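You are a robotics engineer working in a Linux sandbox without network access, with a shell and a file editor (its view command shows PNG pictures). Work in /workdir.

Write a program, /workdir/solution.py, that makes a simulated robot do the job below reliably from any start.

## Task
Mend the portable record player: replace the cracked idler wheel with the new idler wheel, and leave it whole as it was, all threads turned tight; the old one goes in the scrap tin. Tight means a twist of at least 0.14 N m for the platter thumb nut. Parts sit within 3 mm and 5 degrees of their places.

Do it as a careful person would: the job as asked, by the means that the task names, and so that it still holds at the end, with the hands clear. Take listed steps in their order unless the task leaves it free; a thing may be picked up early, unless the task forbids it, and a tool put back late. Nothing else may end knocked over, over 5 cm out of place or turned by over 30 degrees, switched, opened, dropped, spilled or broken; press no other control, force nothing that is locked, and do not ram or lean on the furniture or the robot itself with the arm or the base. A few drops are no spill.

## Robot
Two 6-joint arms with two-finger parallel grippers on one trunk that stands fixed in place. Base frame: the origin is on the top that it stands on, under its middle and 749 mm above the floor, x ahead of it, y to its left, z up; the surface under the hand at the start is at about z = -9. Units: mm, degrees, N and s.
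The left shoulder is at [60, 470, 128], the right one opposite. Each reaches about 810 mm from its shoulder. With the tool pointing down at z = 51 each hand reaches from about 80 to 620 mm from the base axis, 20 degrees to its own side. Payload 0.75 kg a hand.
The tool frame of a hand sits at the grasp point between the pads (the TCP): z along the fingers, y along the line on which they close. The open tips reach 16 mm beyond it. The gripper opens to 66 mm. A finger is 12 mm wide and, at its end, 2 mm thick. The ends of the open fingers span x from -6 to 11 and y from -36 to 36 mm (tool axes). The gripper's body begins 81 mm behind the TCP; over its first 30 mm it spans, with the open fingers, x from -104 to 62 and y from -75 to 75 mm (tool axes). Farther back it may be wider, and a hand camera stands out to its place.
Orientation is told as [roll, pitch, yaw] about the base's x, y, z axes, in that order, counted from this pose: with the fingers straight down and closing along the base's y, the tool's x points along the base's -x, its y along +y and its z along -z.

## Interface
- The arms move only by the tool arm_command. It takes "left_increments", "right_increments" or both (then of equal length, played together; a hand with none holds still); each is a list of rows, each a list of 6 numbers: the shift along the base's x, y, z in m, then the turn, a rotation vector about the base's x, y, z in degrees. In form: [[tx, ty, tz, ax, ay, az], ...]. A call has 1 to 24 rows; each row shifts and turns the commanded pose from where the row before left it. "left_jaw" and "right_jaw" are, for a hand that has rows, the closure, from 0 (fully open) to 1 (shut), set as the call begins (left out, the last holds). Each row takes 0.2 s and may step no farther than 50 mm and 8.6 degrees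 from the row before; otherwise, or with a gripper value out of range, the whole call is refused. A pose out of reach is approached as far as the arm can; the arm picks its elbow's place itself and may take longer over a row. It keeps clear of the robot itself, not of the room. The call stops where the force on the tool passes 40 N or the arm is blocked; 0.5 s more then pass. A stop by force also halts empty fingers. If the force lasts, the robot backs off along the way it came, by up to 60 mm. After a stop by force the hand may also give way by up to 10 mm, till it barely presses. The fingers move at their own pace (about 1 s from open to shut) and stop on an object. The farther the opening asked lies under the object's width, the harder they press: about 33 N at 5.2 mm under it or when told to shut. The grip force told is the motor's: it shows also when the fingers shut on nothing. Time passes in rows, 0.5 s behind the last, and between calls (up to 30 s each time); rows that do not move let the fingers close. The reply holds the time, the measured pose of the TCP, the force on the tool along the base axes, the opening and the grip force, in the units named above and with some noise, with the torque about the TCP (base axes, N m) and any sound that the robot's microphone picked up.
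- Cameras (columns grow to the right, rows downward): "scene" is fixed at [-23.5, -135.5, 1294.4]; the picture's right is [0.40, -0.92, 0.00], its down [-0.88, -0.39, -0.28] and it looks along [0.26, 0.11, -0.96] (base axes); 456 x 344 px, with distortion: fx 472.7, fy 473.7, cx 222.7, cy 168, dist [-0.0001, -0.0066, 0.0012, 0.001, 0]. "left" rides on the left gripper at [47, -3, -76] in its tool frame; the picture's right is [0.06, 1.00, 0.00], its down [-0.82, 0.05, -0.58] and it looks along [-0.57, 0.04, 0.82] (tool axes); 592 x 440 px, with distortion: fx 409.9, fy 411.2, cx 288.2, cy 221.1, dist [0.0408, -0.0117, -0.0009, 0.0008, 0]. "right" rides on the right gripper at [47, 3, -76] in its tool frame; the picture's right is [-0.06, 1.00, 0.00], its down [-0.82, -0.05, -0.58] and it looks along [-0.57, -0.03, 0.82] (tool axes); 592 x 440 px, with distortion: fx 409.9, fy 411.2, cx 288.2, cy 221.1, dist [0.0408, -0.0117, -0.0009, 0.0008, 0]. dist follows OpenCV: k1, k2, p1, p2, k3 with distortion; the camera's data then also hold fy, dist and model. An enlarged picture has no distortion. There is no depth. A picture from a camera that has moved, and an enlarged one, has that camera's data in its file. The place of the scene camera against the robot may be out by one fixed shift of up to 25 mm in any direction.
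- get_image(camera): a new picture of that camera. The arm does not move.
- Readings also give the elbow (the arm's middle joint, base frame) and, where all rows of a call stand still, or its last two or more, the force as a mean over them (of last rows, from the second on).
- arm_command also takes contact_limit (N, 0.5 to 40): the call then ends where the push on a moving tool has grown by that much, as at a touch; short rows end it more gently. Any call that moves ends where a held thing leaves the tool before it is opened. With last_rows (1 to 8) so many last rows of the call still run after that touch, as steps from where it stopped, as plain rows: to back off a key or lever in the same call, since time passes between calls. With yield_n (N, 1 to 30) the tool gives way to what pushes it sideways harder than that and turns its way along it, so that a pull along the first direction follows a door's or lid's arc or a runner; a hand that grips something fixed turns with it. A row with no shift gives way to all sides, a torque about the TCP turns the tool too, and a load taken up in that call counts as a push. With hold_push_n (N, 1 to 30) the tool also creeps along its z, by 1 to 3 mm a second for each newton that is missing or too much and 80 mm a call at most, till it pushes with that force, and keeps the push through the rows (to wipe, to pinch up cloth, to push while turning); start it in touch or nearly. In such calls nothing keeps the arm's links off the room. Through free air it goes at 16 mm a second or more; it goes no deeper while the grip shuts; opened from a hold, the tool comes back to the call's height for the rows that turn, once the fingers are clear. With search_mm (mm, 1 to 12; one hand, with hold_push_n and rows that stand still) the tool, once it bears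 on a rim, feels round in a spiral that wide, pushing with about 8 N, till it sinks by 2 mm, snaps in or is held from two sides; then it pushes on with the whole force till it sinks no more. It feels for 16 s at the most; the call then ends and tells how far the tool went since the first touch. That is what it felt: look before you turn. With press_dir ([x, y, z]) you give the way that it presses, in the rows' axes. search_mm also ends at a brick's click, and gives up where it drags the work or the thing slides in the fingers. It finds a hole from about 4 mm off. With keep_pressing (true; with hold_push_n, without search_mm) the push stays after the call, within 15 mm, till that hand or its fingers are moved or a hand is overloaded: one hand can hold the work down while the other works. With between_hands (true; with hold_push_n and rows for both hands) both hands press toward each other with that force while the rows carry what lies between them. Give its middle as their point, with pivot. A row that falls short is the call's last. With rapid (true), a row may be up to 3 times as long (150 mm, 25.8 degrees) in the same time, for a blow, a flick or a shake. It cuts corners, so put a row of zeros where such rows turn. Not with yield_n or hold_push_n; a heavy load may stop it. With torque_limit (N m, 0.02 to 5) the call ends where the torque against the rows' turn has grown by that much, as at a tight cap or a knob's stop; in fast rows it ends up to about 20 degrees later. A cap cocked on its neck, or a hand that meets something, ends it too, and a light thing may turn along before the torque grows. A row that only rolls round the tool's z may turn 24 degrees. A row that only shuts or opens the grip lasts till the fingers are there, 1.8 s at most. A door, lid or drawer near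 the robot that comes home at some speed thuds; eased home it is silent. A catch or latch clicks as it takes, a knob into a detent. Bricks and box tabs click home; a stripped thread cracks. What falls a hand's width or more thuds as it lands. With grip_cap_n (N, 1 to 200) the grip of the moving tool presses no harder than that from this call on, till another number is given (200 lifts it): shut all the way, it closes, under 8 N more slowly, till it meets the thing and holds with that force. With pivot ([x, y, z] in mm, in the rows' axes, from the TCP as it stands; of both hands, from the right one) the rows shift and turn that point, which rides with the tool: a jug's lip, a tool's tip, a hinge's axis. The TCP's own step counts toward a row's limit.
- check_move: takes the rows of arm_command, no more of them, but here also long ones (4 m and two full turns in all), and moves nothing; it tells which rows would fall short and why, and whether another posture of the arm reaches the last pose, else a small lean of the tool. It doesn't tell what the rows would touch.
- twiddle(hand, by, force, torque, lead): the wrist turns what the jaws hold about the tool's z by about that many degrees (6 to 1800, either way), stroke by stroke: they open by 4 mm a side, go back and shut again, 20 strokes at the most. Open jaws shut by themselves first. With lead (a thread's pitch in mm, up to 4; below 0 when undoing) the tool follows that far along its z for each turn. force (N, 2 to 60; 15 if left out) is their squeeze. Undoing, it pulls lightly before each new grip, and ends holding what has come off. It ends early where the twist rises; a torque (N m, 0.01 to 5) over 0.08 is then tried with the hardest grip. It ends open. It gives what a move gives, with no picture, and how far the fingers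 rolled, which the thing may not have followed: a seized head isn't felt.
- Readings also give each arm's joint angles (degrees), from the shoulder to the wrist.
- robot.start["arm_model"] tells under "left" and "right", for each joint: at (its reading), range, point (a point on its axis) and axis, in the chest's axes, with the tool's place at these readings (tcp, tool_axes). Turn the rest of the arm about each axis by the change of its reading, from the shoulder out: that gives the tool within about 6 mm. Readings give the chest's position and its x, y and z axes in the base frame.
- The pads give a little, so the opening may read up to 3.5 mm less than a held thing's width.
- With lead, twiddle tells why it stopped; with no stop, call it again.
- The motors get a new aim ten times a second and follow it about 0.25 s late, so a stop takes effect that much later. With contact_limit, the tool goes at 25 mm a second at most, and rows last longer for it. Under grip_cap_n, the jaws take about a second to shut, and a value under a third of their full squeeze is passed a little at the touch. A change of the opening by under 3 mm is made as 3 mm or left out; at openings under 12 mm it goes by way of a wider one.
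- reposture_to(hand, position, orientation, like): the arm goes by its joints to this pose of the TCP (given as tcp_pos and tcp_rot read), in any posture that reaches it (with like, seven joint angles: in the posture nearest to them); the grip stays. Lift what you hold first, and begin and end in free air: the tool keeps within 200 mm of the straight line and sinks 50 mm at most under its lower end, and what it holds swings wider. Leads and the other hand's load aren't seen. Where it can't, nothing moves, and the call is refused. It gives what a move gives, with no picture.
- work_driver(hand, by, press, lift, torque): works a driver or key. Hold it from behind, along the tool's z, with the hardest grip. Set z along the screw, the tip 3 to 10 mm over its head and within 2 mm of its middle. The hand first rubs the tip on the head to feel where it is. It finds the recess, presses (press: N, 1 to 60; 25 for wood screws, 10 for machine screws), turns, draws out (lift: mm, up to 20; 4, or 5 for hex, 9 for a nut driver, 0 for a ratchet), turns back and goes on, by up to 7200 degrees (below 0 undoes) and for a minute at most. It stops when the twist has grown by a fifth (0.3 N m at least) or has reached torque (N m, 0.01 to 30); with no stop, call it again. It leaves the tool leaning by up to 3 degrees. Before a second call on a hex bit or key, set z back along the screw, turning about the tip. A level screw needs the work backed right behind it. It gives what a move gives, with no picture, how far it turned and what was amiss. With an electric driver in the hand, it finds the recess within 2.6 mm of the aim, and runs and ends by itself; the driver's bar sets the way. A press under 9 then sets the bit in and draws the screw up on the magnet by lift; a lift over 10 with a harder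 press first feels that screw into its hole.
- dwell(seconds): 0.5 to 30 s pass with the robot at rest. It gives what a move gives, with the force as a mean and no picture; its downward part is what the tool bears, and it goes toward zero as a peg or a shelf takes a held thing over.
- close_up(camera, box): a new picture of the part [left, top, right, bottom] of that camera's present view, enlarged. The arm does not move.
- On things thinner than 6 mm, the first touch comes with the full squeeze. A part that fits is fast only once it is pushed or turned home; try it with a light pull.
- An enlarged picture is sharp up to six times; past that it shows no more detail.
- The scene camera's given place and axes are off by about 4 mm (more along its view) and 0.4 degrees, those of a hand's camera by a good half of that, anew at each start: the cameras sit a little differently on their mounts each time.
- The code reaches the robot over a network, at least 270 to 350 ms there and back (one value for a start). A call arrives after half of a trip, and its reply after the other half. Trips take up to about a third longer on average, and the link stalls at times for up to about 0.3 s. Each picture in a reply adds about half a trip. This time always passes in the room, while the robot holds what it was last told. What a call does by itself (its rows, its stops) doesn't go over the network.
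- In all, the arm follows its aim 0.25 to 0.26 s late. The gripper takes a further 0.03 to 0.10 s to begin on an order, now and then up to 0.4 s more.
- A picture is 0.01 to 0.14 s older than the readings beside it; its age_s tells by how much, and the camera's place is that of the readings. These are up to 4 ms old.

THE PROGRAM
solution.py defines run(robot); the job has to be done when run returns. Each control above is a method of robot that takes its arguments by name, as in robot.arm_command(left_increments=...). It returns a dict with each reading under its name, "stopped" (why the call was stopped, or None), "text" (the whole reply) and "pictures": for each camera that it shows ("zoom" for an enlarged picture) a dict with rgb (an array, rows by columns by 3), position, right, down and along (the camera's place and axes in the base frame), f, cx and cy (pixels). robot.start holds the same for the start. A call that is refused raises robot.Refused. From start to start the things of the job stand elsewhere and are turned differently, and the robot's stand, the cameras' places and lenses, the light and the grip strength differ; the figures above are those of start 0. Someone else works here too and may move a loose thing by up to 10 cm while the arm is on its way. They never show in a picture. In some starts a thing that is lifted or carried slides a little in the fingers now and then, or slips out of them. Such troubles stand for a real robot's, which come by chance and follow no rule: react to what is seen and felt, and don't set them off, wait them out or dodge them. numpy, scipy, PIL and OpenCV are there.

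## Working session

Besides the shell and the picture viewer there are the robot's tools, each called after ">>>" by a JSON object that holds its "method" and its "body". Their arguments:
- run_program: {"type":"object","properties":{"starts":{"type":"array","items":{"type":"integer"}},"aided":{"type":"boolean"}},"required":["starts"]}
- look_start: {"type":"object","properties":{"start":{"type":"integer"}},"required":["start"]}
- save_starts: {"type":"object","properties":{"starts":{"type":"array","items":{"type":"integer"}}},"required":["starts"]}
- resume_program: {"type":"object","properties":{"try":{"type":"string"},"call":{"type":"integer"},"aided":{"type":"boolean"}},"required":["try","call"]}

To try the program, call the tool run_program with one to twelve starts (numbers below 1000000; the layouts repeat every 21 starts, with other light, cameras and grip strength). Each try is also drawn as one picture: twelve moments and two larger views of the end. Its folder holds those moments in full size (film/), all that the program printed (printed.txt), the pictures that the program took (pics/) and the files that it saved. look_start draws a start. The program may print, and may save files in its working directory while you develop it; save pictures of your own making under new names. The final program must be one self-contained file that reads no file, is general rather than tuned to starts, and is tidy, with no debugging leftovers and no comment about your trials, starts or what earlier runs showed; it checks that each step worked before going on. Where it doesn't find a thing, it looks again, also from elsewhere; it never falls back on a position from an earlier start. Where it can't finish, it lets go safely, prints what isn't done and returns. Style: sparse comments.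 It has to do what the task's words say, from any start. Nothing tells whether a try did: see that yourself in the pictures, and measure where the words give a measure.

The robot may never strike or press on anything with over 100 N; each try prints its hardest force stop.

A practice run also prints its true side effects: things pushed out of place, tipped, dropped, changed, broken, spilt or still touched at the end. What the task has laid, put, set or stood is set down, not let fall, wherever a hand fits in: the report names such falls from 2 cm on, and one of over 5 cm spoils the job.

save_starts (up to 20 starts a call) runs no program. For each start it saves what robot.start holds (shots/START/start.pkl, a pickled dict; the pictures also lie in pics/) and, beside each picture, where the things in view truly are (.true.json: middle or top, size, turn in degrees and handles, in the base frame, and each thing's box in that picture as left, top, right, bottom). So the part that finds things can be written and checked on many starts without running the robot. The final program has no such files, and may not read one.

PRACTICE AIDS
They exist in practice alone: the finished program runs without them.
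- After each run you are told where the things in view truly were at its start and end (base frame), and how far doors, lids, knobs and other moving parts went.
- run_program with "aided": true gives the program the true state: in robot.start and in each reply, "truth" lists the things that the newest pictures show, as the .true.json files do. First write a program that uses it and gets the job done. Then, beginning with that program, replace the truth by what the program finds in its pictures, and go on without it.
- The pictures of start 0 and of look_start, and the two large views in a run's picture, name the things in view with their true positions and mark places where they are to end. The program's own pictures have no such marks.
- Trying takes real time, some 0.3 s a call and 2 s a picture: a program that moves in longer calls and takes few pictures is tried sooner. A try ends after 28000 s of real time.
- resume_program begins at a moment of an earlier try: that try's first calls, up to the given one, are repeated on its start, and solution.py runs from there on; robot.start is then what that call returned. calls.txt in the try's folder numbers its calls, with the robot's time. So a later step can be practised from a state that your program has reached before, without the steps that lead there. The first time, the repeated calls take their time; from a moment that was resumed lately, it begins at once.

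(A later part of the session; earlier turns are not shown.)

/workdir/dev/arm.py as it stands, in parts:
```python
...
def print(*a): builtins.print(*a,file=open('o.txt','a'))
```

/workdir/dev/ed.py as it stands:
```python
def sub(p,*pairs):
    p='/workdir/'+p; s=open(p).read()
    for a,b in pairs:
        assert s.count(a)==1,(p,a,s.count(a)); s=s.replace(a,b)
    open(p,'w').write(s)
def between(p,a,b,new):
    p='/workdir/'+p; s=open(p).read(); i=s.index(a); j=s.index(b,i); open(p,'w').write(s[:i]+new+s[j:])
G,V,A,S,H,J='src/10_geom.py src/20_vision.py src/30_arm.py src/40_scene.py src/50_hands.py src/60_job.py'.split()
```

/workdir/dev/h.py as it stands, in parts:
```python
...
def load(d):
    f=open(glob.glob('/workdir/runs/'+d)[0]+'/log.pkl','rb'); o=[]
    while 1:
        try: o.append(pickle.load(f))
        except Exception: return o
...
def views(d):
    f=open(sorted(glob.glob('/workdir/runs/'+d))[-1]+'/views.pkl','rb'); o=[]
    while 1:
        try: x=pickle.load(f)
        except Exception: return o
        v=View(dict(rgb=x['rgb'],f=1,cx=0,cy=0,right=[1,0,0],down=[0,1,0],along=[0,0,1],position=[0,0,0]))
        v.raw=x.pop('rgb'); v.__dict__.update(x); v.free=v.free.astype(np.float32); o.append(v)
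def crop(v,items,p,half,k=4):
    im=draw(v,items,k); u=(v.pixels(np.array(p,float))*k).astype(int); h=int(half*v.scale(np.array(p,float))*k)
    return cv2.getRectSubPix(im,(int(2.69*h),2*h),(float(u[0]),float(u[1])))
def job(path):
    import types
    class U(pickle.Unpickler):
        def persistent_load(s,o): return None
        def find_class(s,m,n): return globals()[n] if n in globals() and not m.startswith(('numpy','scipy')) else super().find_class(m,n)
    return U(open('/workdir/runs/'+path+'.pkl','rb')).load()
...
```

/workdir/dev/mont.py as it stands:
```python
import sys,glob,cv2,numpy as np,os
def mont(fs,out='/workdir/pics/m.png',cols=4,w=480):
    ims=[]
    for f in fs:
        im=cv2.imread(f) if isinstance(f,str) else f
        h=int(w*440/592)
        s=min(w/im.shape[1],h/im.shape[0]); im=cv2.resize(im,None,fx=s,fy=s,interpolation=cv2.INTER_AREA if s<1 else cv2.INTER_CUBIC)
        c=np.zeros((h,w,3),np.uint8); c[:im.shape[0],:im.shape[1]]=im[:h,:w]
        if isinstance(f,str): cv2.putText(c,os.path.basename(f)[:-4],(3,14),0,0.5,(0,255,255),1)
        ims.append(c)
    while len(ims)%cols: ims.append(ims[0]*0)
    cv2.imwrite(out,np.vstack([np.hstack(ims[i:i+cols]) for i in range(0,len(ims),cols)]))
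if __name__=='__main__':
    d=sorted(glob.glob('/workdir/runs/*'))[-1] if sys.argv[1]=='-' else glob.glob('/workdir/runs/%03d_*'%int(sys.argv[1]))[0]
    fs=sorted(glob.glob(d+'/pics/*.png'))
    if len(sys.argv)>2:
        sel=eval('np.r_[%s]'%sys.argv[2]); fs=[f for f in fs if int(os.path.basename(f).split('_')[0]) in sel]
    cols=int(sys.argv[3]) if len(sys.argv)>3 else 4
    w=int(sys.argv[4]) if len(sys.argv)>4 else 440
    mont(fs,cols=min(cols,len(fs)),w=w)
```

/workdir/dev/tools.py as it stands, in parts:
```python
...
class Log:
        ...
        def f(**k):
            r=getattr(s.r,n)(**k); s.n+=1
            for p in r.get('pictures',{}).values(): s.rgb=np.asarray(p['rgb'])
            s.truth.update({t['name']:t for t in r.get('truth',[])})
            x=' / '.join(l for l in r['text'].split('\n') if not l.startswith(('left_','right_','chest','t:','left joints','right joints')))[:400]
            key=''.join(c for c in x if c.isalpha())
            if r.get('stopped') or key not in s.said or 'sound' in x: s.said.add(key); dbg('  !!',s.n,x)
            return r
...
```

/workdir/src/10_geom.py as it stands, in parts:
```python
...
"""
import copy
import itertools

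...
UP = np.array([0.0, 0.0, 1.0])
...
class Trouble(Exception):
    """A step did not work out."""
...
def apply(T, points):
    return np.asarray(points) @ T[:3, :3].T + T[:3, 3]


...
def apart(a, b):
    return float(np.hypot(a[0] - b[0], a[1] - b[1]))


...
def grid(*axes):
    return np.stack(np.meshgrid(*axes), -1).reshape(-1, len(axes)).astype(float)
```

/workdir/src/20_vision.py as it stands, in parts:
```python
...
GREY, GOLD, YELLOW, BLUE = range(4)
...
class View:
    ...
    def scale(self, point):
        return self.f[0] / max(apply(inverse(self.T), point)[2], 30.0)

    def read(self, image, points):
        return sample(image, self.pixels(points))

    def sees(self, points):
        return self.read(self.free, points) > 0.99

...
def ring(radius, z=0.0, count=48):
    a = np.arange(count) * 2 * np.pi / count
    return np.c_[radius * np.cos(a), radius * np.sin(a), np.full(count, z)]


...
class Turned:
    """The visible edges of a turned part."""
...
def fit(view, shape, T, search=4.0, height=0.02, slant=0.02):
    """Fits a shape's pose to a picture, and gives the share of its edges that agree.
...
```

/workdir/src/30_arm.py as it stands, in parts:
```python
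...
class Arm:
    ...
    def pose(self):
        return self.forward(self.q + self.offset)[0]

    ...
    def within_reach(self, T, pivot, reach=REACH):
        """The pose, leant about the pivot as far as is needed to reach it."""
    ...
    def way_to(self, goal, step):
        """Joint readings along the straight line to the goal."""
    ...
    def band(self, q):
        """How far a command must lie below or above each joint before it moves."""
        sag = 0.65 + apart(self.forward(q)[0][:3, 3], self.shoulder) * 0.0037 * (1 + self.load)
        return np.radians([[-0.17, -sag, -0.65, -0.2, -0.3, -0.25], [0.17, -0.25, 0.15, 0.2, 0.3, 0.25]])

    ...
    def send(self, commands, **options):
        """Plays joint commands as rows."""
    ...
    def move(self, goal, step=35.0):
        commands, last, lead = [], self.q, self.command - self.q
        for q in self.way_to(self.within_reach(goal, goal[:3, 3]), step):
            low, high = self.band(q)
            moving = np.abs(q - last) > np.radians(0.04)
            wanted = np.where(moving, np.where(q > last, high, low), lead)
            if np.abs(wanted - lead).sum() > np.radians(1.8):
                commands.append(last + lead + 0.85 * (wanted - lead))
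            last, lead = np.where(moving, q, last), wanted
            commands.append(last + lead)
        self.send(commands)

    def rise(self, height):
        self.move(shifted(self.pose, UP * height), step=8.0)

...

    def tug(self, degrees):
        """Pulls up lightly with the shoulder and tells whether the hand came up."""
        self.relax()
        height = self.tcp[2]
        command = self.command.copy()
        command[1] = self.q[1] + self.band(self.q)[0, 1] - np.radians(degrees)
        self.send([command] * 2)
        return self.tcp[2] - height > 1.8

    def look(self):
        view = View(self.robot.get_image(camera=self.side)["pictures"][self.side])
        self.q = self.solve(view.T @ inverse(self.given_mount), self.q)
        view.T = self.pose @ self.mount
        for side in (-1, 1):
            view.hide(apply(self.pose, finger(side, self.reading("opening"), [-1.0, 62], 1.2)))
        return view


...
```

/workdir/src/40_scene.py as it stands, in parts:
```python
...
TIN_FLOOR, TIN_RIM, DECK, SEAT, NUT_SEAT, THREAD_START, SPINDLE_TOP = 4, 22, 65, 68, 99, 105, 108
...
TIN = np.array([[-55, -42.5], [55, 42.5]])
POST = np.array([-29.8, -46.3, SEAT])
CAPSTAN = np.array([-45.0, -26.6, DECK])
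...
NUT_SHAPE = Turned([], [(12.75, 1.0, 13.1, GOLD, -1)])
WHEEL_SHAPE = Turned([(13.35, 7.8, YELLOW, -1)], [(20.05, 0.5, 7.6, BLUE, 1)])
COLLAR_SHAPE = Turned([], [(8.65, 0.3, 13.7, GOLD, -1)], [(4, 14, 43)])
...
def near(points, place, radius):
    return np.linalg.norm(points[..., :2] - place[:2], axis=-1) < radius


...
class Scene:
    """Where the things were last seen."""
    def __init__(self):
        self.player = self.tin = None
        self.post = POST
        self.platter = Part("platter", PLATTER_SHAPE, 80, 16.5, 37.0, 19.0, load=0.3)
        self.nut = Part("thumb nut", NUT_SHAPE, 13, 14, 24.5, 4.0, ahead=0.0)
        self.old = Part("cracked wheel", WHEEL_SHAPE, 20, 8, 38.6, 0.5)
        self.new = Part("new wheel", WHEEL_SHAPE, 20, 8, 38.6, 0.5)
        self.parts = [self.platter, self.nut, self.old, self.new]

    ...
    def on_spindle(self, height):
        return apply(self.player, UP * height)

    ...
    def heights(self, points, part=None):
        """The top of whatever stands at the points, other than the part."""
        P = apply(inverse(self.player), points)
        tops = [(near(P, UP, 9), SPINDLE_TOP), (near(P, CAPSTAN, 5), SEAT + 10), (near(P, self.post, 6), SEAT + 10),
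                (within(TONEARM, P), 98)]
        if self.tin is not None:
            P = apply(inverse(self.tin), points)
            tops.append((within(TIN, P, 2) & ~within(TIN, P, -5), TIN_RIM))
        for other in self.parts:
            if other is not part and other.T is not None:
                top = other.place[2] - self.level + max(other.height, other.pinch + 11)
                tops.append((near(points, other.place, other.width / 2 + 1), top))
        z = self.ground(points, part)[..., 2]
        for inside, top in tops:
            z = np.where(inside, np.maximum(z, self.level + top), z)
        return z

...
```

```bash
cd /workdir && grep -E '^[0-9]+ r ' runs/021_start2/o.txt | cut -c1-150 | awk '{print}' | sed -n '1,200p' | grep err | cut -c1-140
```

```text
5 r 13 8.9 [321.2  48.6 211.7] err [-0.  -0.6  0.1] [-0.2  0.1 -0.1] qe [ 0.18 -0.31 -0.47  0.23 -0.62 -0.33] [-9.2, -15.8, -5.9] 0.0 65.9 0
7 r 7 11.9 [349.1  79.  157.2] err [ 0.6 -1.6 -1.5] [-0.3  0.3  0. ] qe [-0.   -0.29 -0.77  0.07 -0.55 -0.1 ] [-9.5, -16.9, -3.8] -0.02 65.9
9 r 7 14.8 [314.   78.  166.2] err [-1.8 -3.2 -2.2] [-0.7  0.3  0. ] qe [ 0.11 -2.55 -0.74 -0.12  0.03  0.21] [10.7, 22.4, 4.6] 0.01 65.9 0.
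11 r 7 17.6 [285.8 108.6 158.9] err [-0.8 -1.2 -1.7] [-0.2 -0.   0.4] qe [ 0.16  0.05 -1.46 -0.27  0.03  0.62] [-6.7, -18.5, -3.5] -0.04 65.
13 r 7 20.5 [330.5 110.  133.6] err [-0.4 -1.1 -1.2] [-0.4  0.  -0.2] qe [-0.23 -0.21 -0.85  0.47 -0.47 -0.56] [-6.8, -15.8, -1.3] -0.03 65.
15 r 20 26.0 [ 338.8 -421.4  198.3] err [-1.2  1.6  0.3] [-0.  -0.   0.3] qe [-0.55 -1.55 -0.76  0.23  0.25 -0.35] [0.5, -0.1, -6.8] 0.0 65.
31 r 12 61.8 [ 243.8 -231.7  191.2] err [-1.6 -0.8  0.6] [ 0.3  0.1 -0.1] qe [ 0.16  0.18 -0.98 -0.02 -0.24 -0.33] [-4.4, -7.5, -3.1] -0.01 
33 r 5 64.3 [ 285.  -244.8   83.3] err [-0.5 -1.4  2.2] [ 0.1 -0.2  0.2] qe [-0.12  0.31 -0.06 -0.07 -0.45  0.44] [0.4, 0.4, 5.3] 0.01 65.9 
35 r 5 66.6 [ 243.2 -230.9  191.6] err [-2.2 -0.1  1. ] [-0.1  0.1 -0.3] qe [-0.11 -1.61 -0.66  0.13 -0.04 -0.31] [2.0, 1.7, -6.9] 0.02 65.9
37 r 11 70.5 [ 351.1 -247.   190.9] err [-0.9 -1.6  0.3] [-0.1 -0.  -0. ] qe [-0.11  0.03 -0.94 -0.08  0.26 -0.23] [-9.7, -5.0, -5.3] 0.0 65
39 r 13 74.8 [ 153.2 -158.3  190.8] err [-2.8 -0.5  0.2] [ 0.3  0.2 -0.1] qe [-0.13  0.15 -1.04 -0.08 -0.08 -0.14] [-1.4, -8.1, -2.9] 0.02 6
41 r 8 78.1 [ 359.4 -184.1  191.2] err [-2.  -3.9  0.6] [-0.2 -0.3  0. ] qe [-0.16  0.6  -1.72  0.18  0.57 -0.24] [-8.7, -9.5, -5.0] -0.06 6
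43 r 10 81.8 [ 139.2 -300.7  190.7] err [-1.3 -1.4  0. ] [ 0.3 -0.  -0. ] qe [ 0.09 -0.82 -0.19  0.11  0.33  0.15] [4.5, 7.4, 3.5] 0.08 65.9
45 r 8 85.1 [ 341.5 -423.3  201.7] err [ 1.5 -0.3  3.7] [-0.2 -0.3  0.3] qe [-0.23 -0.24  0.05  0.06 -0.7  -0.07] [-7.8, -1.2, -3.6] 0.0 65.
226 r 20 376.4 [272.8 103.1 128.8] err [-1.4 -2.9 -1.1] [-0.5  0.1 -0.2] qe [ 0.07  0.2  -1.52  0.45  0.24 -0.62] [-6.5, -17.9, -3.9] 0.03 6
227 r 2 377.6 [275.2 105.4 115.9] err [ 1.  -0.6 -0.4] [-0.4 -0.   0.3] qe [-0.06 -0.47  0.56  0.18 -0.83  0.16] [0.2, 1.6, 6.2] -0.03 65.9 
240 r 4 393.3 [273.4 105.1  97.2] err [-4.  -1.5 -3.1] [-0.5  0.4  0.1] qe [-0.13 -2.78 -1.42  0.43  0.33 -0.39] [0.5, 0.4, -8.1] 0.02 38.6 
241 r 1 394.5 [270.8 100.5 128.8] err [-2.6 -4.5 -2.2] [-0.2  0.3  0.2] qe [-0.13 -1.86 -2.91  0.14  1.16 -0.1 ] [0.1, 1.1, -6.5] -0.01 38.6
242 r 15 398.4 [ 440.  -269.5  131.6] err [-3.2 -1.4  0.5] [-0.1 -0.1  0. ] qe [-0.29 -1.63 -0.58  0.02 -0.21  0.07] [11.3, 7.5, 0.2] -0.07 
243 r 4 400.0 [ 442.1 -270.8   61.2] err [-1.1 -2.6  4.5] [-0.2  0.  -0. ] qe [ 0.    0.56  0.06 -0.34 -1.12  0.71] [0.3, 1.1, 4.4] -0.12 38
245 r 3 402.0 [ 441.1 -269.4   51.6] err [-1.9 -1.3  1.6] [ 0.1  0.1 -0.3] qe [ 0.21  0.25 -0.28 -0.02 -0.57  0.19] [-2.9, -1.3, 4.9] -0.06 
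263 r 5 421.5 [ 442.  -268.9   56.1] err [-0.7 -1.7 -0.1] [-0.2  0.  -0.2] qe [-0.02 -2.12 -0.89  0.54  0.21 -0.58] [1.0, -0.9, -8.6] 0.07 5
265 r 9 426.1 [ 428.4 -277.4   82.6] err [ 0.3 -0.9  0.7] [-0.  -0.1 -0. ] qe [-0.09 -0.11 -0.72  0.31  0.32 -0.23] [-10.1, -4.6, -1.0] 0.03
267 r 7 429.2 [ 353.6 -316.4  194.5] err [ 1.7  0.2 -0.1] [-0.1 -0.2  0.1] qe [ 0.17 -2.14  0.36 -0.02  0.41  0.34] [10.5, 6.0, 1.1] 0.04 65
269 r 7 431.9 [ 426.7 -275.3   84.9] err [-0.8  0.8  3.2] [-0.   0.  -0.2] qe [-0.    0.02 -0.4   0.22 -0.86 -0.14] [-8.1, -6.5, 0.3] -0.01 
271 r 12 435.9 [ 441.9 -374.3  194.3] err [-0.8 -0.3 -0.3] [ 0.3  0.1 -0. ] qe [-0.01 -2.01 -0.88 -0.03  0.37 -0.11] [1.2, 0.3, -6.9] -0.03 
273 r 12 439.7 [ 428.4 -275.6   81.2] err [-0.2 -1.8 -0.1] [-0.4  0.1  0.3] qe [ 0.21 -0.24  0.11  0.2  -0.54  0.43] [-0.4, -1.1, 3.4] 0.02 
275 r 7 442.8 [ 295.5 -266.6  188.1] err [-0.2 -0.5 -2.5] [-0.   0.1  0.2] qe [ 0.26 -1.9  -0.28  0.12  0.66  0.56] [8.6, 7.5, 1.4] 0.03 65.
277 r 7 445.5 [ 427.6 -280.3   80.2] err [ 0.  -2.7  0.1] [-0.  -0.1  0. ] qe [ 0.12  0.03 -1.06 -0.09 -0.06  0.04] [-10.1, -4.1, 0.5] -0.07
279 r 9 449.1 [ 310.9 -455.1  190.1] err [ 2.3  1.3 -0.5] [0.2 0.2 0.1] qe [-0.29 -2.21  0.56  0.01  0.31 -0.2 ] [9.2, 0.6, 1.2] -0.02 65.6 
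281 r 10 452.5 [ 431.6 -274.    81.3] err [-0.2 -0.5  0.9] [-0.2 -0.2  0.1] qe [ 0.08 -0.04 -0.78  0.16 -0.27  0.18] [-9.4, -5.0, -0.4] 0.04
283 r 10 456.2 [ 307.4 -134.5  190.4] err [ 1.4 -2.6 -0.2] [-0.   0.1  0. ] qe [ 0.57 -0.06 -0.94  0.12  0.33  0.67] [-6.9, -9.9, -5.0] 0.05
285 r 10 459.6 [ 424.  -280.7   79.4] err [-1.4 -2.2 -0.2] [-0.  -0.2  0.4] qe [-0.04  0.19 -0.56 -0.08  0.08  0.24] [0.6, 0.9, 5.9] -0.05 6
287 r 10 463.2 [ 199.8 -343.6  190.1] err [ 0.2 -0.5 -0.6] [ 0.1 -0.2  0.1] qe [ 0.32 -1.22 -0.06  0.21  0.54  0.  ] [6.8, 5.0, 2.1] -0.01 6
289 r 12 467.4 [ 120.9 -404.9  190.4] err [-1.8 -0.5 -0.2] [0.3 0.  0.3] qe [ 0.12 -0.47 -0.06 -0.06  0.19  0.5 ] [5.0, 4.0, 4.4] 0.03 65.6 
291 r 14 471.5 [ 433.9 -280.1   76.7] err [ 0.2 -1.7  0.9] [-0.2 -0.3  0.1] qe [-0.09 -0.   -0.84  0.14  0.36 -0.2 ] [-10.4, -4.6, -1.8] 0.0
293 r 13 475.9 [ 223.8 -188.9  189.9] err [ 0.4 -1.7 -0.7] [0.  0.  0.1] qe [ 0.42 -1.67 -1.02  0.14  0.47  0.1 ] [1.1, 0.4, -6.2] -0.01 65.
295 r 18 481.2 [ 337.7 -424.2  199.3] err [-2.3 -1.2  1.3] [-0.3  0.   0.4] qe [-0.25  0.18 -0.81  0.17 -0.06  0.5 ] [-8.9, -1.1, -5.4] 0.02
309 r 9 507.2 [ 428.5 -279.    78.2] err [-5.2 -0.7  2.4] [ 0.1 -0.2  0.2] qe [-0.08  0.89 -1.87  0.21 -0.04 -0.29] [-9.5, -5.1, 0.6] -0.06 
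311 r 7 510.4 [ 353.  -319.2  196.4] err [-3.9 -1.5  1.8] [0.1 0.3 0.5] qe [-0.12 -1.23 -1.07 -0.   -0.18  0.36] [2.6, 0.8, -6.3] 0.0 65.6 0
313 r 7 513.2 [ 423.2 -276.5   84.5] err [-4.8 -0.6  3.8] [ 0.2 -0.2  0.1] qe [-0.01  0.97 -1.7   0.07 -0.21  0.22] [-9.5, -5.9, 1.6] -0.03 
315 r 12 517.2 [ 443.4 -378.3  194.2] err [-3.8 -2.3 -0.5] [-0.   0.1  0.3] qe [ 0.02 -1.4  -1.75 -0.15  0.56  0.26] [1.3, 2.0, -6.8] -0.05 
317 r 12 521.0 [ 423.9 -277.1   85. ] err [-4.4 -2.5  2.7] [ 0.1 -0.2  0.6] qe [ 0.21  0.94 -1.08  0.15 -0.06  0.86] [0.3, 1.0, 3.6] 0.03 65
319 r 7 524.0 [ 293.  -267.2  191. ] err [-2.8 -1.1  0.4] [ 0.1 -0.   0.5] qe [ 0.05 -1.24 -0.4   0.06  0.34  0.69] [8.9, 6.2, 1.0] 0.06 65.
321 r 7 526.7 [ 422.9 -281.8   84.1] err [-4.5 -4.1  3.9] [-0.  -0.3  0.5] qe [-0.04  1.2  -2.01 -0.02 -0.15  0.36] [-9.1, -5.0, 0.7] -0.08 
323 r 9 530.2 [ 306.9 -456.1  191.5] err [-1.7  0.2  0.9] [ 0.3 -0.4  0.4] qe [-0.04 -0.98 -0.2  -0.07  0.45  0.35] [8.9, 1.2, 2.4] -0.01 65
325 r 10 533.6 [ 430.8 -275.3   83.2] err [-0.9 -1.5  2.4] [-0.2 -0.3  0.9] qe [ 0.17  0.27 -0.95  0.11 -0.36  1.02] [-9.1, -5.4, 0.5] 0.05 
327 r 10 537.2 [ 302.8 -132.5  190.7] err [-3.2 -0.5  0.1] [-0.1 -0.1  0.5] qe [-0.22  0.16 -1.22  0.35  0.39  0.34] [-7.2, -10.7, -4.8] 0.0
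329 r 10 540.6 [ 422.2 -281.2   80. ] err [-3.3 -2.5  0.1] [ 0.1 -0.2  0.6] qe [-0.07  0.58 -1.08  0.18  0.32  0.49] [1.3, 0.7, 5.4] -0.03 6
331 r 10 544.3 [ 197.  -344.8  190.4] err [-2.5 -1.8 -0.2] [-0.1 -0.3  0.4] qe [-0.27 -0.65 -0.35  0.13  0.21 -0.3 ] [6.8, 5.5, 2.0] -0.03 6
333 r 13 548.5 [ 119.3 -405.1  193.3] err [-3.4 -0.6  2.7] [ 0.2 -0.2  0.7] qe [-1.11 -0.25  0.44  0.18 -0.48 -0.37] [5.4, 4.3, 4.6] 0.04 65
335 r 17 553.9 [ 218.9 -188.   193.6] err [-4.4 -0.7  3. ] [0.2 0.  0.3] qe [-0.35  0.46 -0.84  0.1  -0.05 -0.43] [-3.5, -7.4, -3.2] -0.05 6
337 r 18 559.1 [ 335.  -426.4  200.5] err [-5.  -3.4  2.5] [-0.2 -0.3  0.7] qe [ 0.2   1.   -1.36  0.02 -0.03  1.26] [-9.0, -1.5, -5.2] 0.04
350 r 9 583.3 [ 419.4 -281.9   82.6] err [-6.1 -3.2  2.7] [ 0.3 -0.1  0.5] qe [ 0.28  1.31 -2.42 -0.06  0.2   0.52] [-9.7, -5.2, 0.6] -0.05 
352 r 5 585.9 [ 343.2 -321.8  197.1] err [-5.9 -3.1  2.5] [ 0.2 -0.2  0.9] qe [ 0.22 -0.44 -1.75 -0.27  0.18  1.25] [0.7, 1.1, -6.3] -0.03 6
354 r 7 588.6 [ 422.2 -278.1   85.7] err [-5.7 -1.9  4.7] [-0.1 -0.3  1. ] qe [-0.13  1.27 -1.95  0.08 -0.27  0.88] [-9.5, -6.1, 0.3] -0.06 
356 r 12 592.7 [ 434.6 -378.6  196.2] err [-5.3 -2.4  1.6] [0.5 0.3 0.6] qe [ 0.27 -1.12 -1.66 -0.37  0.15  0.79] [1.4, 0.9, -5.7] -0.04 65.
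358 r 12 596.5 [ 421.5 -277.4   84.5] err [-7.1 -3.2  2.8] [ 0.  -0.4  1.2] qe [ 0.03  1.51 -1.93 -0.05  0.35  1.25] [1.1, 0.0, 4.1] 0.07 65
360 r 7 599.5 [ 290.6 -269.2  194.6] err [-5.2 -3.1  4. ] [ 0.1 -0.2  0.7] qe [-0.06 -0.47 -0.51  0.25 -0.16  0.67] [8.3, 7.9, 1.4] 0.03 65.
362 r 7 602.3 [ 422.6 -280.4   84.5] err [-5.2 -2.8  4.2] [ 0.4 -0.2  0.9] qe [-0.02  1.32 -2.12 -0.08  0.    0.9 ] [-9.2, -4.9, 0.0] -0.02 
364 r 9 605.8 [ 301.8 -460.6  194.6] err [-6.7 -4.3  4. ] [ 0.3 -0.3  0.9] qe [ 1.03  0.07 -0.46 -0.54 -0.42  1.88] [10.3, 0.9, 1.2] -0.01 6
366 r 10 609.2 [ 425.8 -279.5   79.7] err [-5.8 -5.9 -1. ] [ 0.1 -0.3  1. ] qe [ 0.49  1.25 -3.12 -0.13  1.02  1.56] [-8.9, -4.8, 0.3] 0.02 
368 r 10 612.8 [ 297.6 -135.7  191.6] err [-8.4 -3.7  0.9] [ 0.3 -0.4  0.8] qe [-0.53  1.63 -3.07  0.32  1.31  0.3 ] [-7.3, -11.0, -5.3] 0.0
370 r 10 616.2 [ 416.1 -281.4   83.9] err [-9.5 -4.1  2.9] [ 0.5 -0.3  0.8] qe [-0.11  2.03 -2.61 -0.24  0.68  0.75] [-1.5, -0.8, 4.1] -0.01
372 r 10 619.8 [ 191.3 -344.2  192.2] err [-8.2 -1.2  1.6] [ 0.3 -0.4  0.7] qe [-1.33  0.42 -0.67 -0.17 -0.19 -1.02] [6.4, 5.9, 3.5] -0.01 6
374 r 13 624.1 [ 115.1 -407.3  191. ] err [-7.6 -2.8  0.4] [ 0.1 -0.4  1.1] qe [-2.85  0.86 -0.31  0.45 -0.81 -1.67] [3.6, 5.8, 3.9] 0.04 65
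376 r 14 628.6 [ 426.  -282.7   79.1] err [-8.6 -4.5  4. ] [ 0.4 -0.1  0.6] qe [ 0.01  1.88 -3.05 -0.2   0.85  0.64] [-10.8, -5.1, -1.0] -0.
378 r 13 633.0 [ 217.3 -192.   193.1] err [-6.  -4.8  2.5] [ 0.2 -0.2  0.6] qe [-0.34 -0.32 -1.87 -0.19  0.23 -0.15] [1.0, 1.1, -6.3] 0.01 6
380 r 17 638.1 [ 332.6 -423.   200.7] err [-7.4 -0.   2.7] [ 0.2 -0.4  0.9] qe [-0.3   1.48 -1.76  0.04  0.11  1.03] [-9.4, -1.3, -5.7] 0.01
```

```bash
cd /workdir && grep -E '^3[0-6][0-9] r |!!' runs/021_start6/o.txt | cut -c1-170 
```

```text
  !! 1 
  !! 3 taken
  !! 280 the left upper arm leant on something, up to 53 N / hardest press of base, trunk or arm so far: 47 N / stops so far: 1 / stopped in row 8 (left hand): the arm wa
  !! 281 the left upper arm leant on something, up to 16 N / hardest press of base, trunk or arm so far: 47 N / stops so far: 1
  !! 283 hardest press of base, trunk or arm so far: 47 N / stops so far: 1
300 r 5 496.0 [ 315.6 -249.2   88.7] err [-6.  -2.6 -0.1] [ 0.3 -0.1 -0.1] qe [-0.09 -0.69 -1.43  0.08  0.34 -0.05] [9.1, 8.3, 0.6] -0.02 65.9 0.0
302 r 3 498.6 [ 309.  -253.6  133.3] err [-5.6 -3.8 -1.7] [-0.1  0.1  0.2] qe [-0.3  -0.9  -2.15  0.17  0.63  0.03] [-2.3, 0.7, -6.8] 0.02 65.9 0.0
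303 r 12 501.9 [332.7  54.2 135.3] err [-6.7 -5.4 -5.6] [-0.6  0.4  0.3] qe [-0.14  1.54 -4.8   0.16  1.97 -0.3 ] [-10.1, -19.7, -5.7] 0.02 65.9 0.1
305 r 12 505.8 [ 326.7 -238.2  137.9] err [-5.  -0.4  2.3] [ 0.1 -0.5  0.7] qe [-0.73 -0.8  -0.59  0.45 -0.33 -0.23] [7.0, 7.6, 2.4] -0.01 65.9 0.0
306 r 4 507.4 [ 326.  -239.8   62.5] err [-5.8 -2.1  0.2] [ 0.3  0.1 -0.3] qe [-0.61  0.8  -1.03  0.68 -0.06 -0.97] [1.9, 1.0, 6.5] -0.01 65.9 0.0
307 r 4 509.3 [ 325.9 -239.9   60.7]  qe [-0.62  0.5  -1.06  0.76  0.07 -1.05] [-0.9, -2.5, 1.7] 0.01 54.8 0.0
309 r 3 511.2 [ 328.  -239.8   50.2]  qe [-0.71  0.37 -1.36  0.9  -0.11 -1.26] [-5.6, -1.6, 3.4] 0.02 54.8 0.1
310 r 1 512.2 [ 329.1 -239.5   48.9]  qe [-0.73  0.49 -1.75  0.85 -0.02 -1.13] [-8.9, -6.0, 1.7] -0.03 54.8 0.0
311 r 1 513.3 [ 331.3 -239.    48.5]  qe [-0.63  0.46 -1.8   0.87 -0.04 -1.14] [-7.8, -5.6, 1.1] 0.0 54.8 0.0
312 r 1 514.4 [ 332.5 -238.1   49.7]  qe [-0.48  0.63 -1.77  0.42 -0.03 -0.5 ] [-8.0, -6.2, -0.6] 0.0 54.8 0.0
313 r 2 515.6 [ 333.6 -237.5   46.2]  qe [-0.46  0.58 -1.46  1.   -0.31 -1.14] [-4.6, -4.8, 3.1] -0.03 54.8 0.1
314 r 2 516.9 [ 335.2 -236.1   44. ]  qe [-0.41  0.56 -0.99  1.28 -0.36 -1.57] [-0.5, -1.8, 4.1] -0.04 54.8 0.1
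315 r 2 518.2 [ 334.8 -235.5   41. ]  qe [-0.42  0.48 -0.62  1.2  -0.35 -1.44] [2.6, 0.8, 6.6] -0.04 54.8 0.0
316 r 2 519.4 [ 332.8 -237.    36.7]  qe [-0.46  0.51 -0.62  1.47 -0.39 -1.75] [3.1, 2.1, 5.8] -0.01 54.8 0.0
317 r 1 520.4 [ 331.9 -237.8   35.7]  qe [-0.51  0.59 -0.67  1.83 -0.52 -2.04] [2.8, 0.8, 6.8] -0.05 54.8 0.1
318 r 1 521.5 [ 332.3 -237.5   33.3]  qe [-0.48  0.5  -0.7   1.67 -0.3  -1.98] [2.8, 1.3, 6.8] -0.04 54.8 0.0
319 r 4 523.5 [ 331.3 -237.3   32.5]  qe [-0.51  0.52 -1.11  0.94  0.4  -0.96] [-1.3, 2.5, 10.4] -0.02 38.5 33.1
321 r 4 525.7 [ 327.1 -242.1   49.4] err [-4.4 -4.9  0.3] [-0.1 -0.  -0.4] qe [-0.5  -0.83 -1.88  1.11  0.35 -1.45] [0.4, -2.2, -9.0] 0.05 38.5 33.2
322 r 4 527.5 [ 319.5 -244.4  135. ] err [-7.6 -2.3 -1.2] [-0.2 -0.   0.5] qe [-0.82 -0.67 -2.03  0.54  0.33 -0.54] [-0.5, 0.3, -8.7] 0.01 38.5 33.2
323 r 13 531.0 [317.   95.7 128.8] err [-6.8 -6.  -7.3] [-0.9  0.4  0.1] qe [-0.26  1.01 -3.97  0.5   1.29 -0.9 ] [-7.1, -18.8, -3.9] -0.02 38.5 33.1
324 r 2 532.3 [319.1 100.5 115.5] err [-4.7 -1.2 -2.5] [-0.6 -0.3  0.9] qe [-0.59  0.2  -1.85  0.11  0.06 -0.56] [-3.0, -5.2, 2.5] -0.11 38.5 33.1
326 r 2 534.0 [319.  102.4 110.4] err [-4.8  0.6 -0.5] [ 0.5 -0.1  0.2] qe [-0.6   0.43 -2.12  0.38  0.95 -0.36] [1.6, 5.2, 5.6] -0.06 38.5 32.8
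327 r 2 535.2 [321.9 102.3 107.3]  qe [-0.68  0.48 -1.98  0.46  0.84 -0.64] [1.1, 5.7, 4.7] -0.11 38.5 32.7
328 r 1 536.3 [323.6 101.9 106.6]  qe [-0.68  0.49 -1.9   0.55  0.83 -0.78] [0.9, 5.2, 5.8] -0.09 38.5 32.9
329 r 1 537.3 [323.6 101.9 106.6]  qe [-0.71  0.47 -1.74  0.54  0.69 -0.78] [1.0, 5.3, 6.0] -0.08 38.5 32.9
330 r 1 538.4 [324.  101.3 104.5]  qe [-0.64  0.42 -1.9   0.45  0.83 -0.62] [1.8, 5.6, 5.4] -0.12 38.5 33.2
331 r 1 539.4 [324.5 101.1 102.8]  qe [-0.57  0.46 -1.91  0.41  0.82 -0.53] [2.2, 8.4, 10.7] -0.12 38.5 32.9
332 r 1 540.5 [324.6 101.5 102.7]  qe [-0.52  0.59 -1.85  0.44  0.82 -0.5 ] [3.2, 6.6, 6.3] -0.05 38.5 32.7
333 r 1 541.5 [324.6 102.2 101. ]  qe [-0.47  0.61 -1.92  0.38  1.21 -0.55] [2.6, 9.0, 6.1] -0.05 38.5 33.0
334 r 1 542.5 [324.2 102.2  98.5]  qe [-0.49  0.59 -2.05  0.52  1.53 -0.71] [6.4, 13.8, 6.6] -0.1 38.5 33.4
335 r 1 543.5 [324.3 102.3  97.1]  qe [-0.47  0.54 -1.88  0.49  1.53 -0.58] [6.0, 14.1, 7.2] -0.08 38.5 33.2
336 r 1 544.6 [324.1 102.2  95.4]  qe [-0.49  0.51 -1.81  0.54  1.58 -0.64] [7.0, 18.2, 7.1] -0.09 38.5 33.5
337 r 1 545.6 [324.2 102.1  94.1]  qe [-0.48  0.49 -1.66  0.57  1.55 -0.65] [6.7, 16.6, 8.0] -0.07 38.5 32.9
338 r 1 546.6 [323.9 102.1  92.5]  qe [-0.52  0.47 -1.59  0.71  1.57 -0.7 ] [8.1, 21.7, 11.1] -0.07 38.5 32.7
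339 r 1 547.6 [324.  102.1  92.5]  qe [-0.56  0.59 -1.49  0.85  1.51 -0.73] [8.3, 20.5, 11.9] -0.08 38.5 33.0
340 r 1 548.7 [323.9 102.   92.5]  qe [-0.13 -1.3  -1.03  0.73  0.91 -0.72] [12.1, 26.6, 3.9] -0.08 38.5 32.8
341 r 4 550.5 [319.5 102.5  90.9]  qe [-0.48 -1.27 -1.27  0.55  0.76 -0.41] [7.1, 19.5, 2.3] 0.03 51.4 0.1
342 r 5 552.4 [317.6  98.1 118.7] err [-1.9 -4.3 -2.1] [-0.3  0.2 -0.1] qe [-0.49 -2.17 -2.32  0.24  0.75 -0.52] [-1.4, -3.2, -7.2] 0.09 51.4 0.0
343 r 4 554.2 [318.   98.1 119.1]  qe [-0.52 -2.23 -2.16  0.47  0.58 -0.5 ] [-0.1, -0.7, -8.0] 0.06 65.9 0.1
344 r 8 556.6 [305.4  68.5 136.5] err [-6.4 -2.8 -4.4] [-0.2  0.   0.3] qe [-0.65  1.23 -4.11  0.3   2.1  -0.44] [-10.2, -21.0, -6.3] -0.03 65.9 0.1
346 r 3 558.6 [333.   57.7 136.9] err [-6.7 -2.1 -4. ] [-0.6  0.4  0.4] qe [-0.63  0.64 -2.88  0.12  0.96 -0.28] [-11.0, -21.4, -6.9] -0.01 65.9 0.1
348 r 10 562.0 [350.6  39.2 158.4] err [-5.8 -2.4 -0.6] [-0.2 -0.1  0.1] qe [-0.65 -1.34 -3.39  0.53  1.49 -0.66] [2.4, 4.7, -4.1] -0.06 65.9 0.1
351 r 1 564.1 [346.9  37.9 149.5]  qe [-0.28 -1.27 -2.3   0.13  1.12 -0.03] [11.0, 20.2, 5.1] -0.04 65.9 0.1
352 r 5 566.0 [343.2  34.  163.6] err [ -3.7  -4.  -16. ] [-1.3  0.8 -0. ] qe [-0.41  0.31 -4.43  0.15  2.03 -0.22] [-6.4, -11.7, -7.8] -0.02 65.9 0.1
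353 r 18 571.3 [ 334.2 -423.6  195.8] err [-5.8 -0.6 -2.2] [ 0.1 -0.1  0.4] qe [-0.23 -0.58 -1.32  0.14  0.76  0.61] [9.7, 2.1, 1.7] 0.03 65.9 0.2
  !! 510 hardest press of base, trunk or arm so far: 47 N / stops so far: 1 / stopped in row 8 (left hand): the torque grew by the amount asked; the commanded pose is now
```

```bash
cd /workdir && python3 - <<'E'
exec(open('/workdir/dev/ed.py').read())
between(A,"    def tug(self","    def look(self",'''    def tug(self):
        """Pulls up with a few newtons. Far out, friction alone can trip the force limit."""
        for _ in range(3):
            command = self.q + self.band(self.q).mean(0)
            command[1:3] = (self.q + self.band(self.q)[0])[1:3]
            command[1] -= np.radians(0.0022 * apart(self.tcp, self.shoulder))
            with contextlib.suppress(Stopped):
                return self.send([(self.command + command) / 2, command, command])

''')
sub(G,("import copy\n","import contextlib\nimport copy\n"))
sub(A,('''        for q in self.way_to(self.within_reach(goal, goal[:3, 3]), step):
''','''        for q in self.way_to(self.within_reach(goal, goal[:3, 3]), step):
'''),
('''            commands.append(last + lead)
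        self.send(commands)
''','''            commands.append(last + lead)
        self.send(commands)
        if np.linalg.norm(self.tcp - goal[:3, 3]) > 12:
            raise Trouble(f"the {self.side} hand was held back")
'''))

sub(S,("POST = np.array([-29.8, -46.3, SEAT])","POST = np.array([-29.9, -46.25, SEAT])"),
("Turned([(13.35, 7.8, YELLOW, -1)], [(20.05, 0.5, 7.6, BLUE, 1)])","Turned([(13.26, 7.8, YELLOW, -1)], [(19.92, 0.5, 7.6, BLUE, 1)])"),
("        self.post = POST\n",""),("near(P, self.post, 6)","near(P, POST, 6)"))
E
python3 - <<'E'
exec(open('/workdir/dev/h.py').read())
import pickle,json
vs=views('021_start4'); print(len(vs)); 
for k,t in vs[-1].truth.items(): print(k,t)
E
```

```text
83
portable record player {'name': 'portable record player', 'centre': [342.0, 110.0, 57.0], 'size': [280.0, 230.0, 108.0], 'yaw': -74.0, 'tilt': 0, 'foot_top_z': [3.0, 111.0]}
new idler wheel {'name': 'new idler wheel', 'centre': [287.0, 163.0, 75.0], 'size': [40.0, 40.0, 8.0], 'yaw': -73.0, 'tilt': 0, 'foot_top_z': [71.0, 79.0]}
turntable platter {'name': 'turntable platter', 'centre': [339.0, 146.0, 86.0], 'size': [160.0, 160.0, 30.0], 'yaw': -84.0, 'tilt': 0, 'foot_top_z': [70.0, 101.0]}
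platter thumb nut {'name': 'platter thumb nut', 'centre': [340.0, 145.0, 108.0], 'size': [26.0, 26.0, 14.0], 'yaw': -96.0, 'tilt': 0, 'foot_top_z': [101.0, 115.0]}
phono scrap {'name': 'phono scrap', 'top': [425.0, -217.0, 7.0], 'size': [104.0, 79.0], 'yaw': -88.0}
record player project board {'name': 'record player project board', 'centre': [341.0, 61.0, 5.0], 'size': [920.0, 320.0, 22.0], 'yaw': -88.0, 'tilt': 0, 'foot_top_z': [-6.0, 16.0]}
scrap tin {'name': 'scrap tin', 'centre': [425.0, -217.0, 14.0], 'size': [110.0, 85.0, 22.0], 'yaw': -88.0, 'tilt': 0, 'foot_top_z': [3.0, 25.0]}
record player leaflet {'name': 'record player leaflet', 'centre': [636.0, 20.0, 126.0], 'size': [420.0, 193.0, 265.0], 'yaw': -90.0, 'tilt': 0, 'foot_top_z': [-6.0, 259.0]}
cracked idler wheel {'name': 'cracked idler wheel', 'centre': [428.0, -215.0, 11.0], 'size': [40.0, 40.0, 8.0], 'yaw': -108.0, 'tilt': 0, 'foot_top_z': [7.0, 15.0]}
```

```bash
cd /workdir && cat > dev/f1.py <<'E'
exec(open('/workdir/dev/h.py').read())
NAMES={'platter':'turntable platter','thumb nut':'platter thumb nut','cracked wheel':'cracked idler wheel','new wheel':'new idler wheel'}
out=[]
for d in sys.argv[2:]:
    d=os.path.basename(d)
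    if not os.path.exists('/workdir/runs/%s/k1.pkl'%d): continue
    w=job(d+'/k1'); sc=Scene(); sc.player=w.scene.player; vs=views(d)
    t0=next(v.truth['turntable platter'] for v in vs if 'turntable platter' in v.truth)
    off=sc.on_spindle(SEAT)-np.r_[t0['centre'][:2],t0['centre'][2]-15]
    for v in vs[12:]:
        for p in sc.parts[1:]:
            t=v.truth.get(NAMES[p.name])
            if not t: continue
            P=np.array(t['centre'])-UP*p.height/2+off
            vis=v.sees(P+ring(p.radius,p.height)).mean()
            if vis<0.5 or not v.sees(P+UP*p.height): continue
            pl=np.array(v.truth['turntable platter']['centre'])+off
            if p is not sc.nut and apart(pl,P)<80: continue
            T,sh=fit(v,p.shape,pose(P),5.0,0.2 if p is sc.nut else 8.0,0.3)
            T2,sh2=fit(v,p.shape,pose(P),5.0,8.0,0.3)
            def col(r):
                pts=apply(T,ring(r,p.height)); s=v.sees(pts); return np.median(v.read(v.rgb,pts[s|~s.any()]),0)
            mid=v.read(v.rgb,apply(T,grid(range(-4,5),range(-4,5),[p.height])))[:,0]
            lo,hi=np.percentile(mid,[5,95])
            out.append(dict(d=d,n=v.n,name=p.name,P=P,T=T,T2=T2,share=sh,vis=vis,scale=v.scale(P),brass=col(9),tyre=col(17),even=lo/hi,op=v.opening,z=P[2]-sc.level,
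                 im=crop(v,[],P+UP*4,26,1)))
pickle.dump(out,open(sys.argv[1],'wb'))
E
(python3 dev/f1.py /tmp/f1a.pkl runs/021_start1* &) ; time python3 dev/f1.py /tmp/f1b.pkl runs/021_start[2-9]* runs/020_*; sleep 20; ls -la /tmp/f1*
```

```text
-rw-r--r-- 1 agent agent 20037719 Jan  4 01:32 /tmp/f1a.pkl
-rw-r--r-- 1 agent agent 34179991 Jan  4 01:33 /tmp/f1b.pkl
real	0m35.105s
user	0m32.109s
sys	0m2.343s
```

```bash
cd /workdir && cat > dev/f2.py <<'E'
exec(open('/workdir/dev/h.py').read())
o=pickle.load(open('/tmp/f1a.pkl','rb'))+pickle.load(open('/tmp/f1b.pkl','rb'))
for name in ('thumb nut','cracked wheel','new wheel'):
    print(name)
    for d in sorted({x['d'] for x in o}):
        X=[x for x in o if x['name']==name and x['d']==d and x['scale']>2.0 and x['op']>(40 if 'nut' in name else 50) and x['vis']>0.7]
        if not X: continue
        def r(f): a=np.array([f(x) for x in X]); return '%5.2f %5.2f %5.2f'%(a.min(),np.median(a),a.max())
        print('%-12s %2d share'%(d,len(X)),r(lambda x:x['share']),'| even',r(lambda x:x['even']),'| tyre',r(lambda x:x['tyre'][0]/x['brass'][0]),'| b/r',r(lambda x:x['brass'][2]/x['brass'][0]),'| dz',r(lambda x:x['T2'][2,3]-x['P'][2]))
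E
python3 dev/f2.py
```

```text
thumb nut
020_start0    7 share  0.85  0.88  0.93 | even  0.79  0.86  0.97 | tyre  0.46  0.84  1.38 | b/r  0.19  0.22  0.24 | dz -0.24  0.55  1.39
020_start9   15 share  0.65  0.83  0.93 | even  0.82  0.88  0.96 | tyre  0.48  0.72  1.36 | b/r  0.18  0.20  0.21 | dz -0.84  0.51  1.14
021_start1    8 share  0.73  0.87  0.95 | even  0.83  0.92  0.95 | tyre  0.72  0.83  1.15 | b/r  0.20  0.21  0.23 | dz -0.09  0.54  0.90
021_start10   6 share  0.73  0.85  0.87 | even  0.86  0.89  0.94 | tyre  0.67  0.92  1.42 | b/r  0.19  0.24  0.26 | dz -0.09  0.74  1.08
021_start16   4 share  0.66  0.83  0.88 | even  0.80  0.88  0.94 | tyre  0.71  0.87  1.23 | b/r  0.19  0.21  0.23 | dz  0.38  0.61  1.56
021_start18   5 share  0.67  0.78  0.82 | even  0.77  0.90  0.98 | tyre  0.71  0.81  1.12 | b/r  0.19  0.21  0.27 | dz  0.51  0.97  2.05
021_start19   4 share  0.80  0.88  0.90 | even  0.81  0.89  0.94 | tyre  0.63  0.78  0.87 | b/r  0.21  0.22  0.23 | dz  0.01  0.27  0.85
021_start2    3 share  0.83  0.83  0.90 | even  0.75  0.87  0.96 | tyre  0.61  0.78  0.79 | b/r  0.22  0.24  0.24 | dz  0.08  0.62  0.80
021_start3    3 share  0.82  0.82  0.88 | even  0.79  0.86  0.89 | tyre  0.63  0.77  0.85 | b/r  0.22  0.24  0.26 | dz  0.32  1.16  1.22
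021_start4   14 share  0.55  0.84  0.93 | even  0.72  0.86  0.98 | tyre  0.46  0.83  0.95 | b/r  0.16  0.21  0.23 | dz  0.42  0.76  2.04
021_start6    8 share  0.65  0.86  0.98 | even  0.75  0.89  0.95 | tyre  0.61  0.86  1.15 | b/r  0.20  0.23  0.24 | dz -0.26  0.30  0.93
021_start7    3 share  0.77  0.88  0.90 | even  0.68  0.82  0.93 | tyre  0.54  0.69  0.75 | b/r  0.22  0.24  0.24 | dz  0.31  0.67  0.94
021_start8    4 share  0.65  0.88  1.00 | even  0.83  0.92  0.94 | tyre  0.74  0.88  1.22 | b/r  0.23  0.26  0.28 | dz  0.49  1.05  1.62
cracked wheel
020_start0    6 share  0.83  0.87  0.94 | even  0.11  0.37  0.39 | tyre  0.57  0.60  0.81 | b/r  0.17  0.22  0.24 | dz -0.12  0.22  0.61
020_start9    5 share  0.70  0.82  0.89 | even  0.14  0.36  0.43 | tyre  0.68  0.79  0.79 | b/r  0.18  0.19  0.21 | dz -0.02  0.08  0.43
021_start1   14 share  0.48  0.75  0.88 | even  0.14  0.18  0.40 | tyre  0.67  0.69  0.88 | b/r  0.20  0.22  0.23 | dz -0.60  2.95  3.28
021_start10   5 share  0.84  0.87  0.91 | even  0.13  0.39  0.45 | tyre  0.68  0.74  0.81 | b/r  0.21  0.23  0.25 | dz -0.48 -0.25  2.38
021_start16  16 share  0.75  0.83  0.92 | even  0.10  0.10  0.44 | tyre  0.57  0.58  0.86 | b/r  0.19  0.25  0.26 | dz -0.16  1.10  1.55
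021_start18  10 share  0.53  0.81  0.91 | even  0.13  0.25  0.40 | tyre  0.57  0.63  0.88 | b/r  0.17  0.22  0.23 | dz -0.45  0.38  1.41
021_start19  11 share  0.50  0.75  0.88 | even  0.13  0.17  0.37 | tyre  0.65  0.77  0.82 | b/r  0.20  0.22  0.24 | dz -1.10 -0.24  0.14
021_start2   25 share  0.75  0.81  0.93 | even  0.12  0.13  0.55 | tyre  0.46  0.65  0.82 | b/r  0.22  0.24  0.25 | dz -0.19  3.09  3.48
021_start3   19 share  0.71  0.80  0.91 | even  0.12  0.13  0.40 | tyre  0.62  0.68  0.80 | b/r  0.23  0.24  0.25 | dz -0.40  2.22  2.76
021_start4    5 share  0.74  0.93  0.96 | even  0.10  0.32  0.36 | tyre  0.57  0.59  0.73 | b/r  0.20  0.22  0.22 | dz -0.34 -0.05  0.73
021_start6   12 share  0.46  0.50  0.88 | even  0.11  0.12  0.52 | tyre  0.62  0.64  0.79 | b/r  0.20  0.21  0.23 | dz -0.40  1.65  2.68
021_start7   23 share  0.76  0.82  0.90 | even  0.13  0.14  0.37 | tyre  0.41  0.66  0.75 | b/r  0.20  0.23  0.26 | dz -0.29  1.19  1.60
021_start8    7 share  0.79  0.86  0.92 | even  0.12  0.37  0.41 | tyre  0.56  0.67  0.80 | b/r  0.23  0.27  0.28 | dz -0.22  0.31  0.87
new wheel
020_start0    7 share  0.82  0.95  0.99 | even  0.29  0.39  0.73 | tyre  0.20  0.21  0.31 | b/r  0.18  0.22  0.25 | dz -0.06  0.04  0.97
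020_start9    6 share  0.91  0.94  0.96 | even  0.20  0.35  0.43 | tyre  0.21  0.24  0.27 | b/r  0.19  0.21  0.22 | dz -0.35 -0.09  0.10
021_start1    1 share  0.96  0.96  0.96 | even  0.34  0.34  0.34 | tyre  0.20  0.20  0.20 | b/r  0.24  0.24  0.24 | dz  1.12  1.12  1.12
021_start10   6 share  0.91  0.94  0.99 | even  0.24  0.33  0.36 | tyre  0.19  0.22  0.28 | b/r  0.19  0.25  0.28 | dz -0.36  0.06  0.36
021_start16   1 share  0.95  0.95  0.95 | even  0.36  0.36  0.36 | tyre  0.22  0.22  0.22 | b/r  0.24  0.24  0.24 | dz -0.14 -0.14 -0.14
021_start18   4 share  0.84  0.87  0.95 | even  0.39  0.49  0.51 | tyre  0.22  0.48  0.49 | b/r  0.15  0.16  0.22 | dz  0.04  2.24  2.31
021_start19   1 share  0.96  0.96  0.96 | even  0.32  0.32  0.32 | tyre  0.20  0.20  0.20 | b/r  0.24  0.24  0.24 | dz -0.98 -0.98 -0.98
021_start2    1 share  0.95  0.95  0.95 | even  0.33  0.33  0.33 | tyre  0.21  0.21  0.21 | b/r  0.24  0.24  0.24 | dz  0.50  0.50  0.50
021_start3    1 share  0.97  0.97  0.97 | even  0.35  0.35  0.35 | tyre  0.20  0.20  0.20 | b/r  0.25  0.25  0.25 | dz  0.54  0.54  0.54
021_start4   20 share  0.79  0.98  1.00 | even  0.21  0.34  0.59 | tyre  0.21  0.22  0.30 | b/r  0.17  0.21  0.22 | dz -1.04 -0.06  0.58
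021_start6   11 share  0.85  0.92  0.96 | even  0.27  0.43  0.54 | tyre  0.20  0.25  0.31 | b/r  0.19  0.23  0.23 | dz -0.18 -0.05  0.20
021_start7    1 share  0.95  0.95  0.95 | even  0.32  0.32  0.32 | tyre  0.20  0.20  0.20 | b/r  0.24  0.24  0.24 | dz  0.30  0.30  0.30
021_start8    1 share  0.96  0.96  0.96 | even  0.37  0.37  0.37 | tyre  0.21  0.21  0.21 | b/r  0.26  0.26  0.26 | dz -0.10 -0.10 -0.10
```

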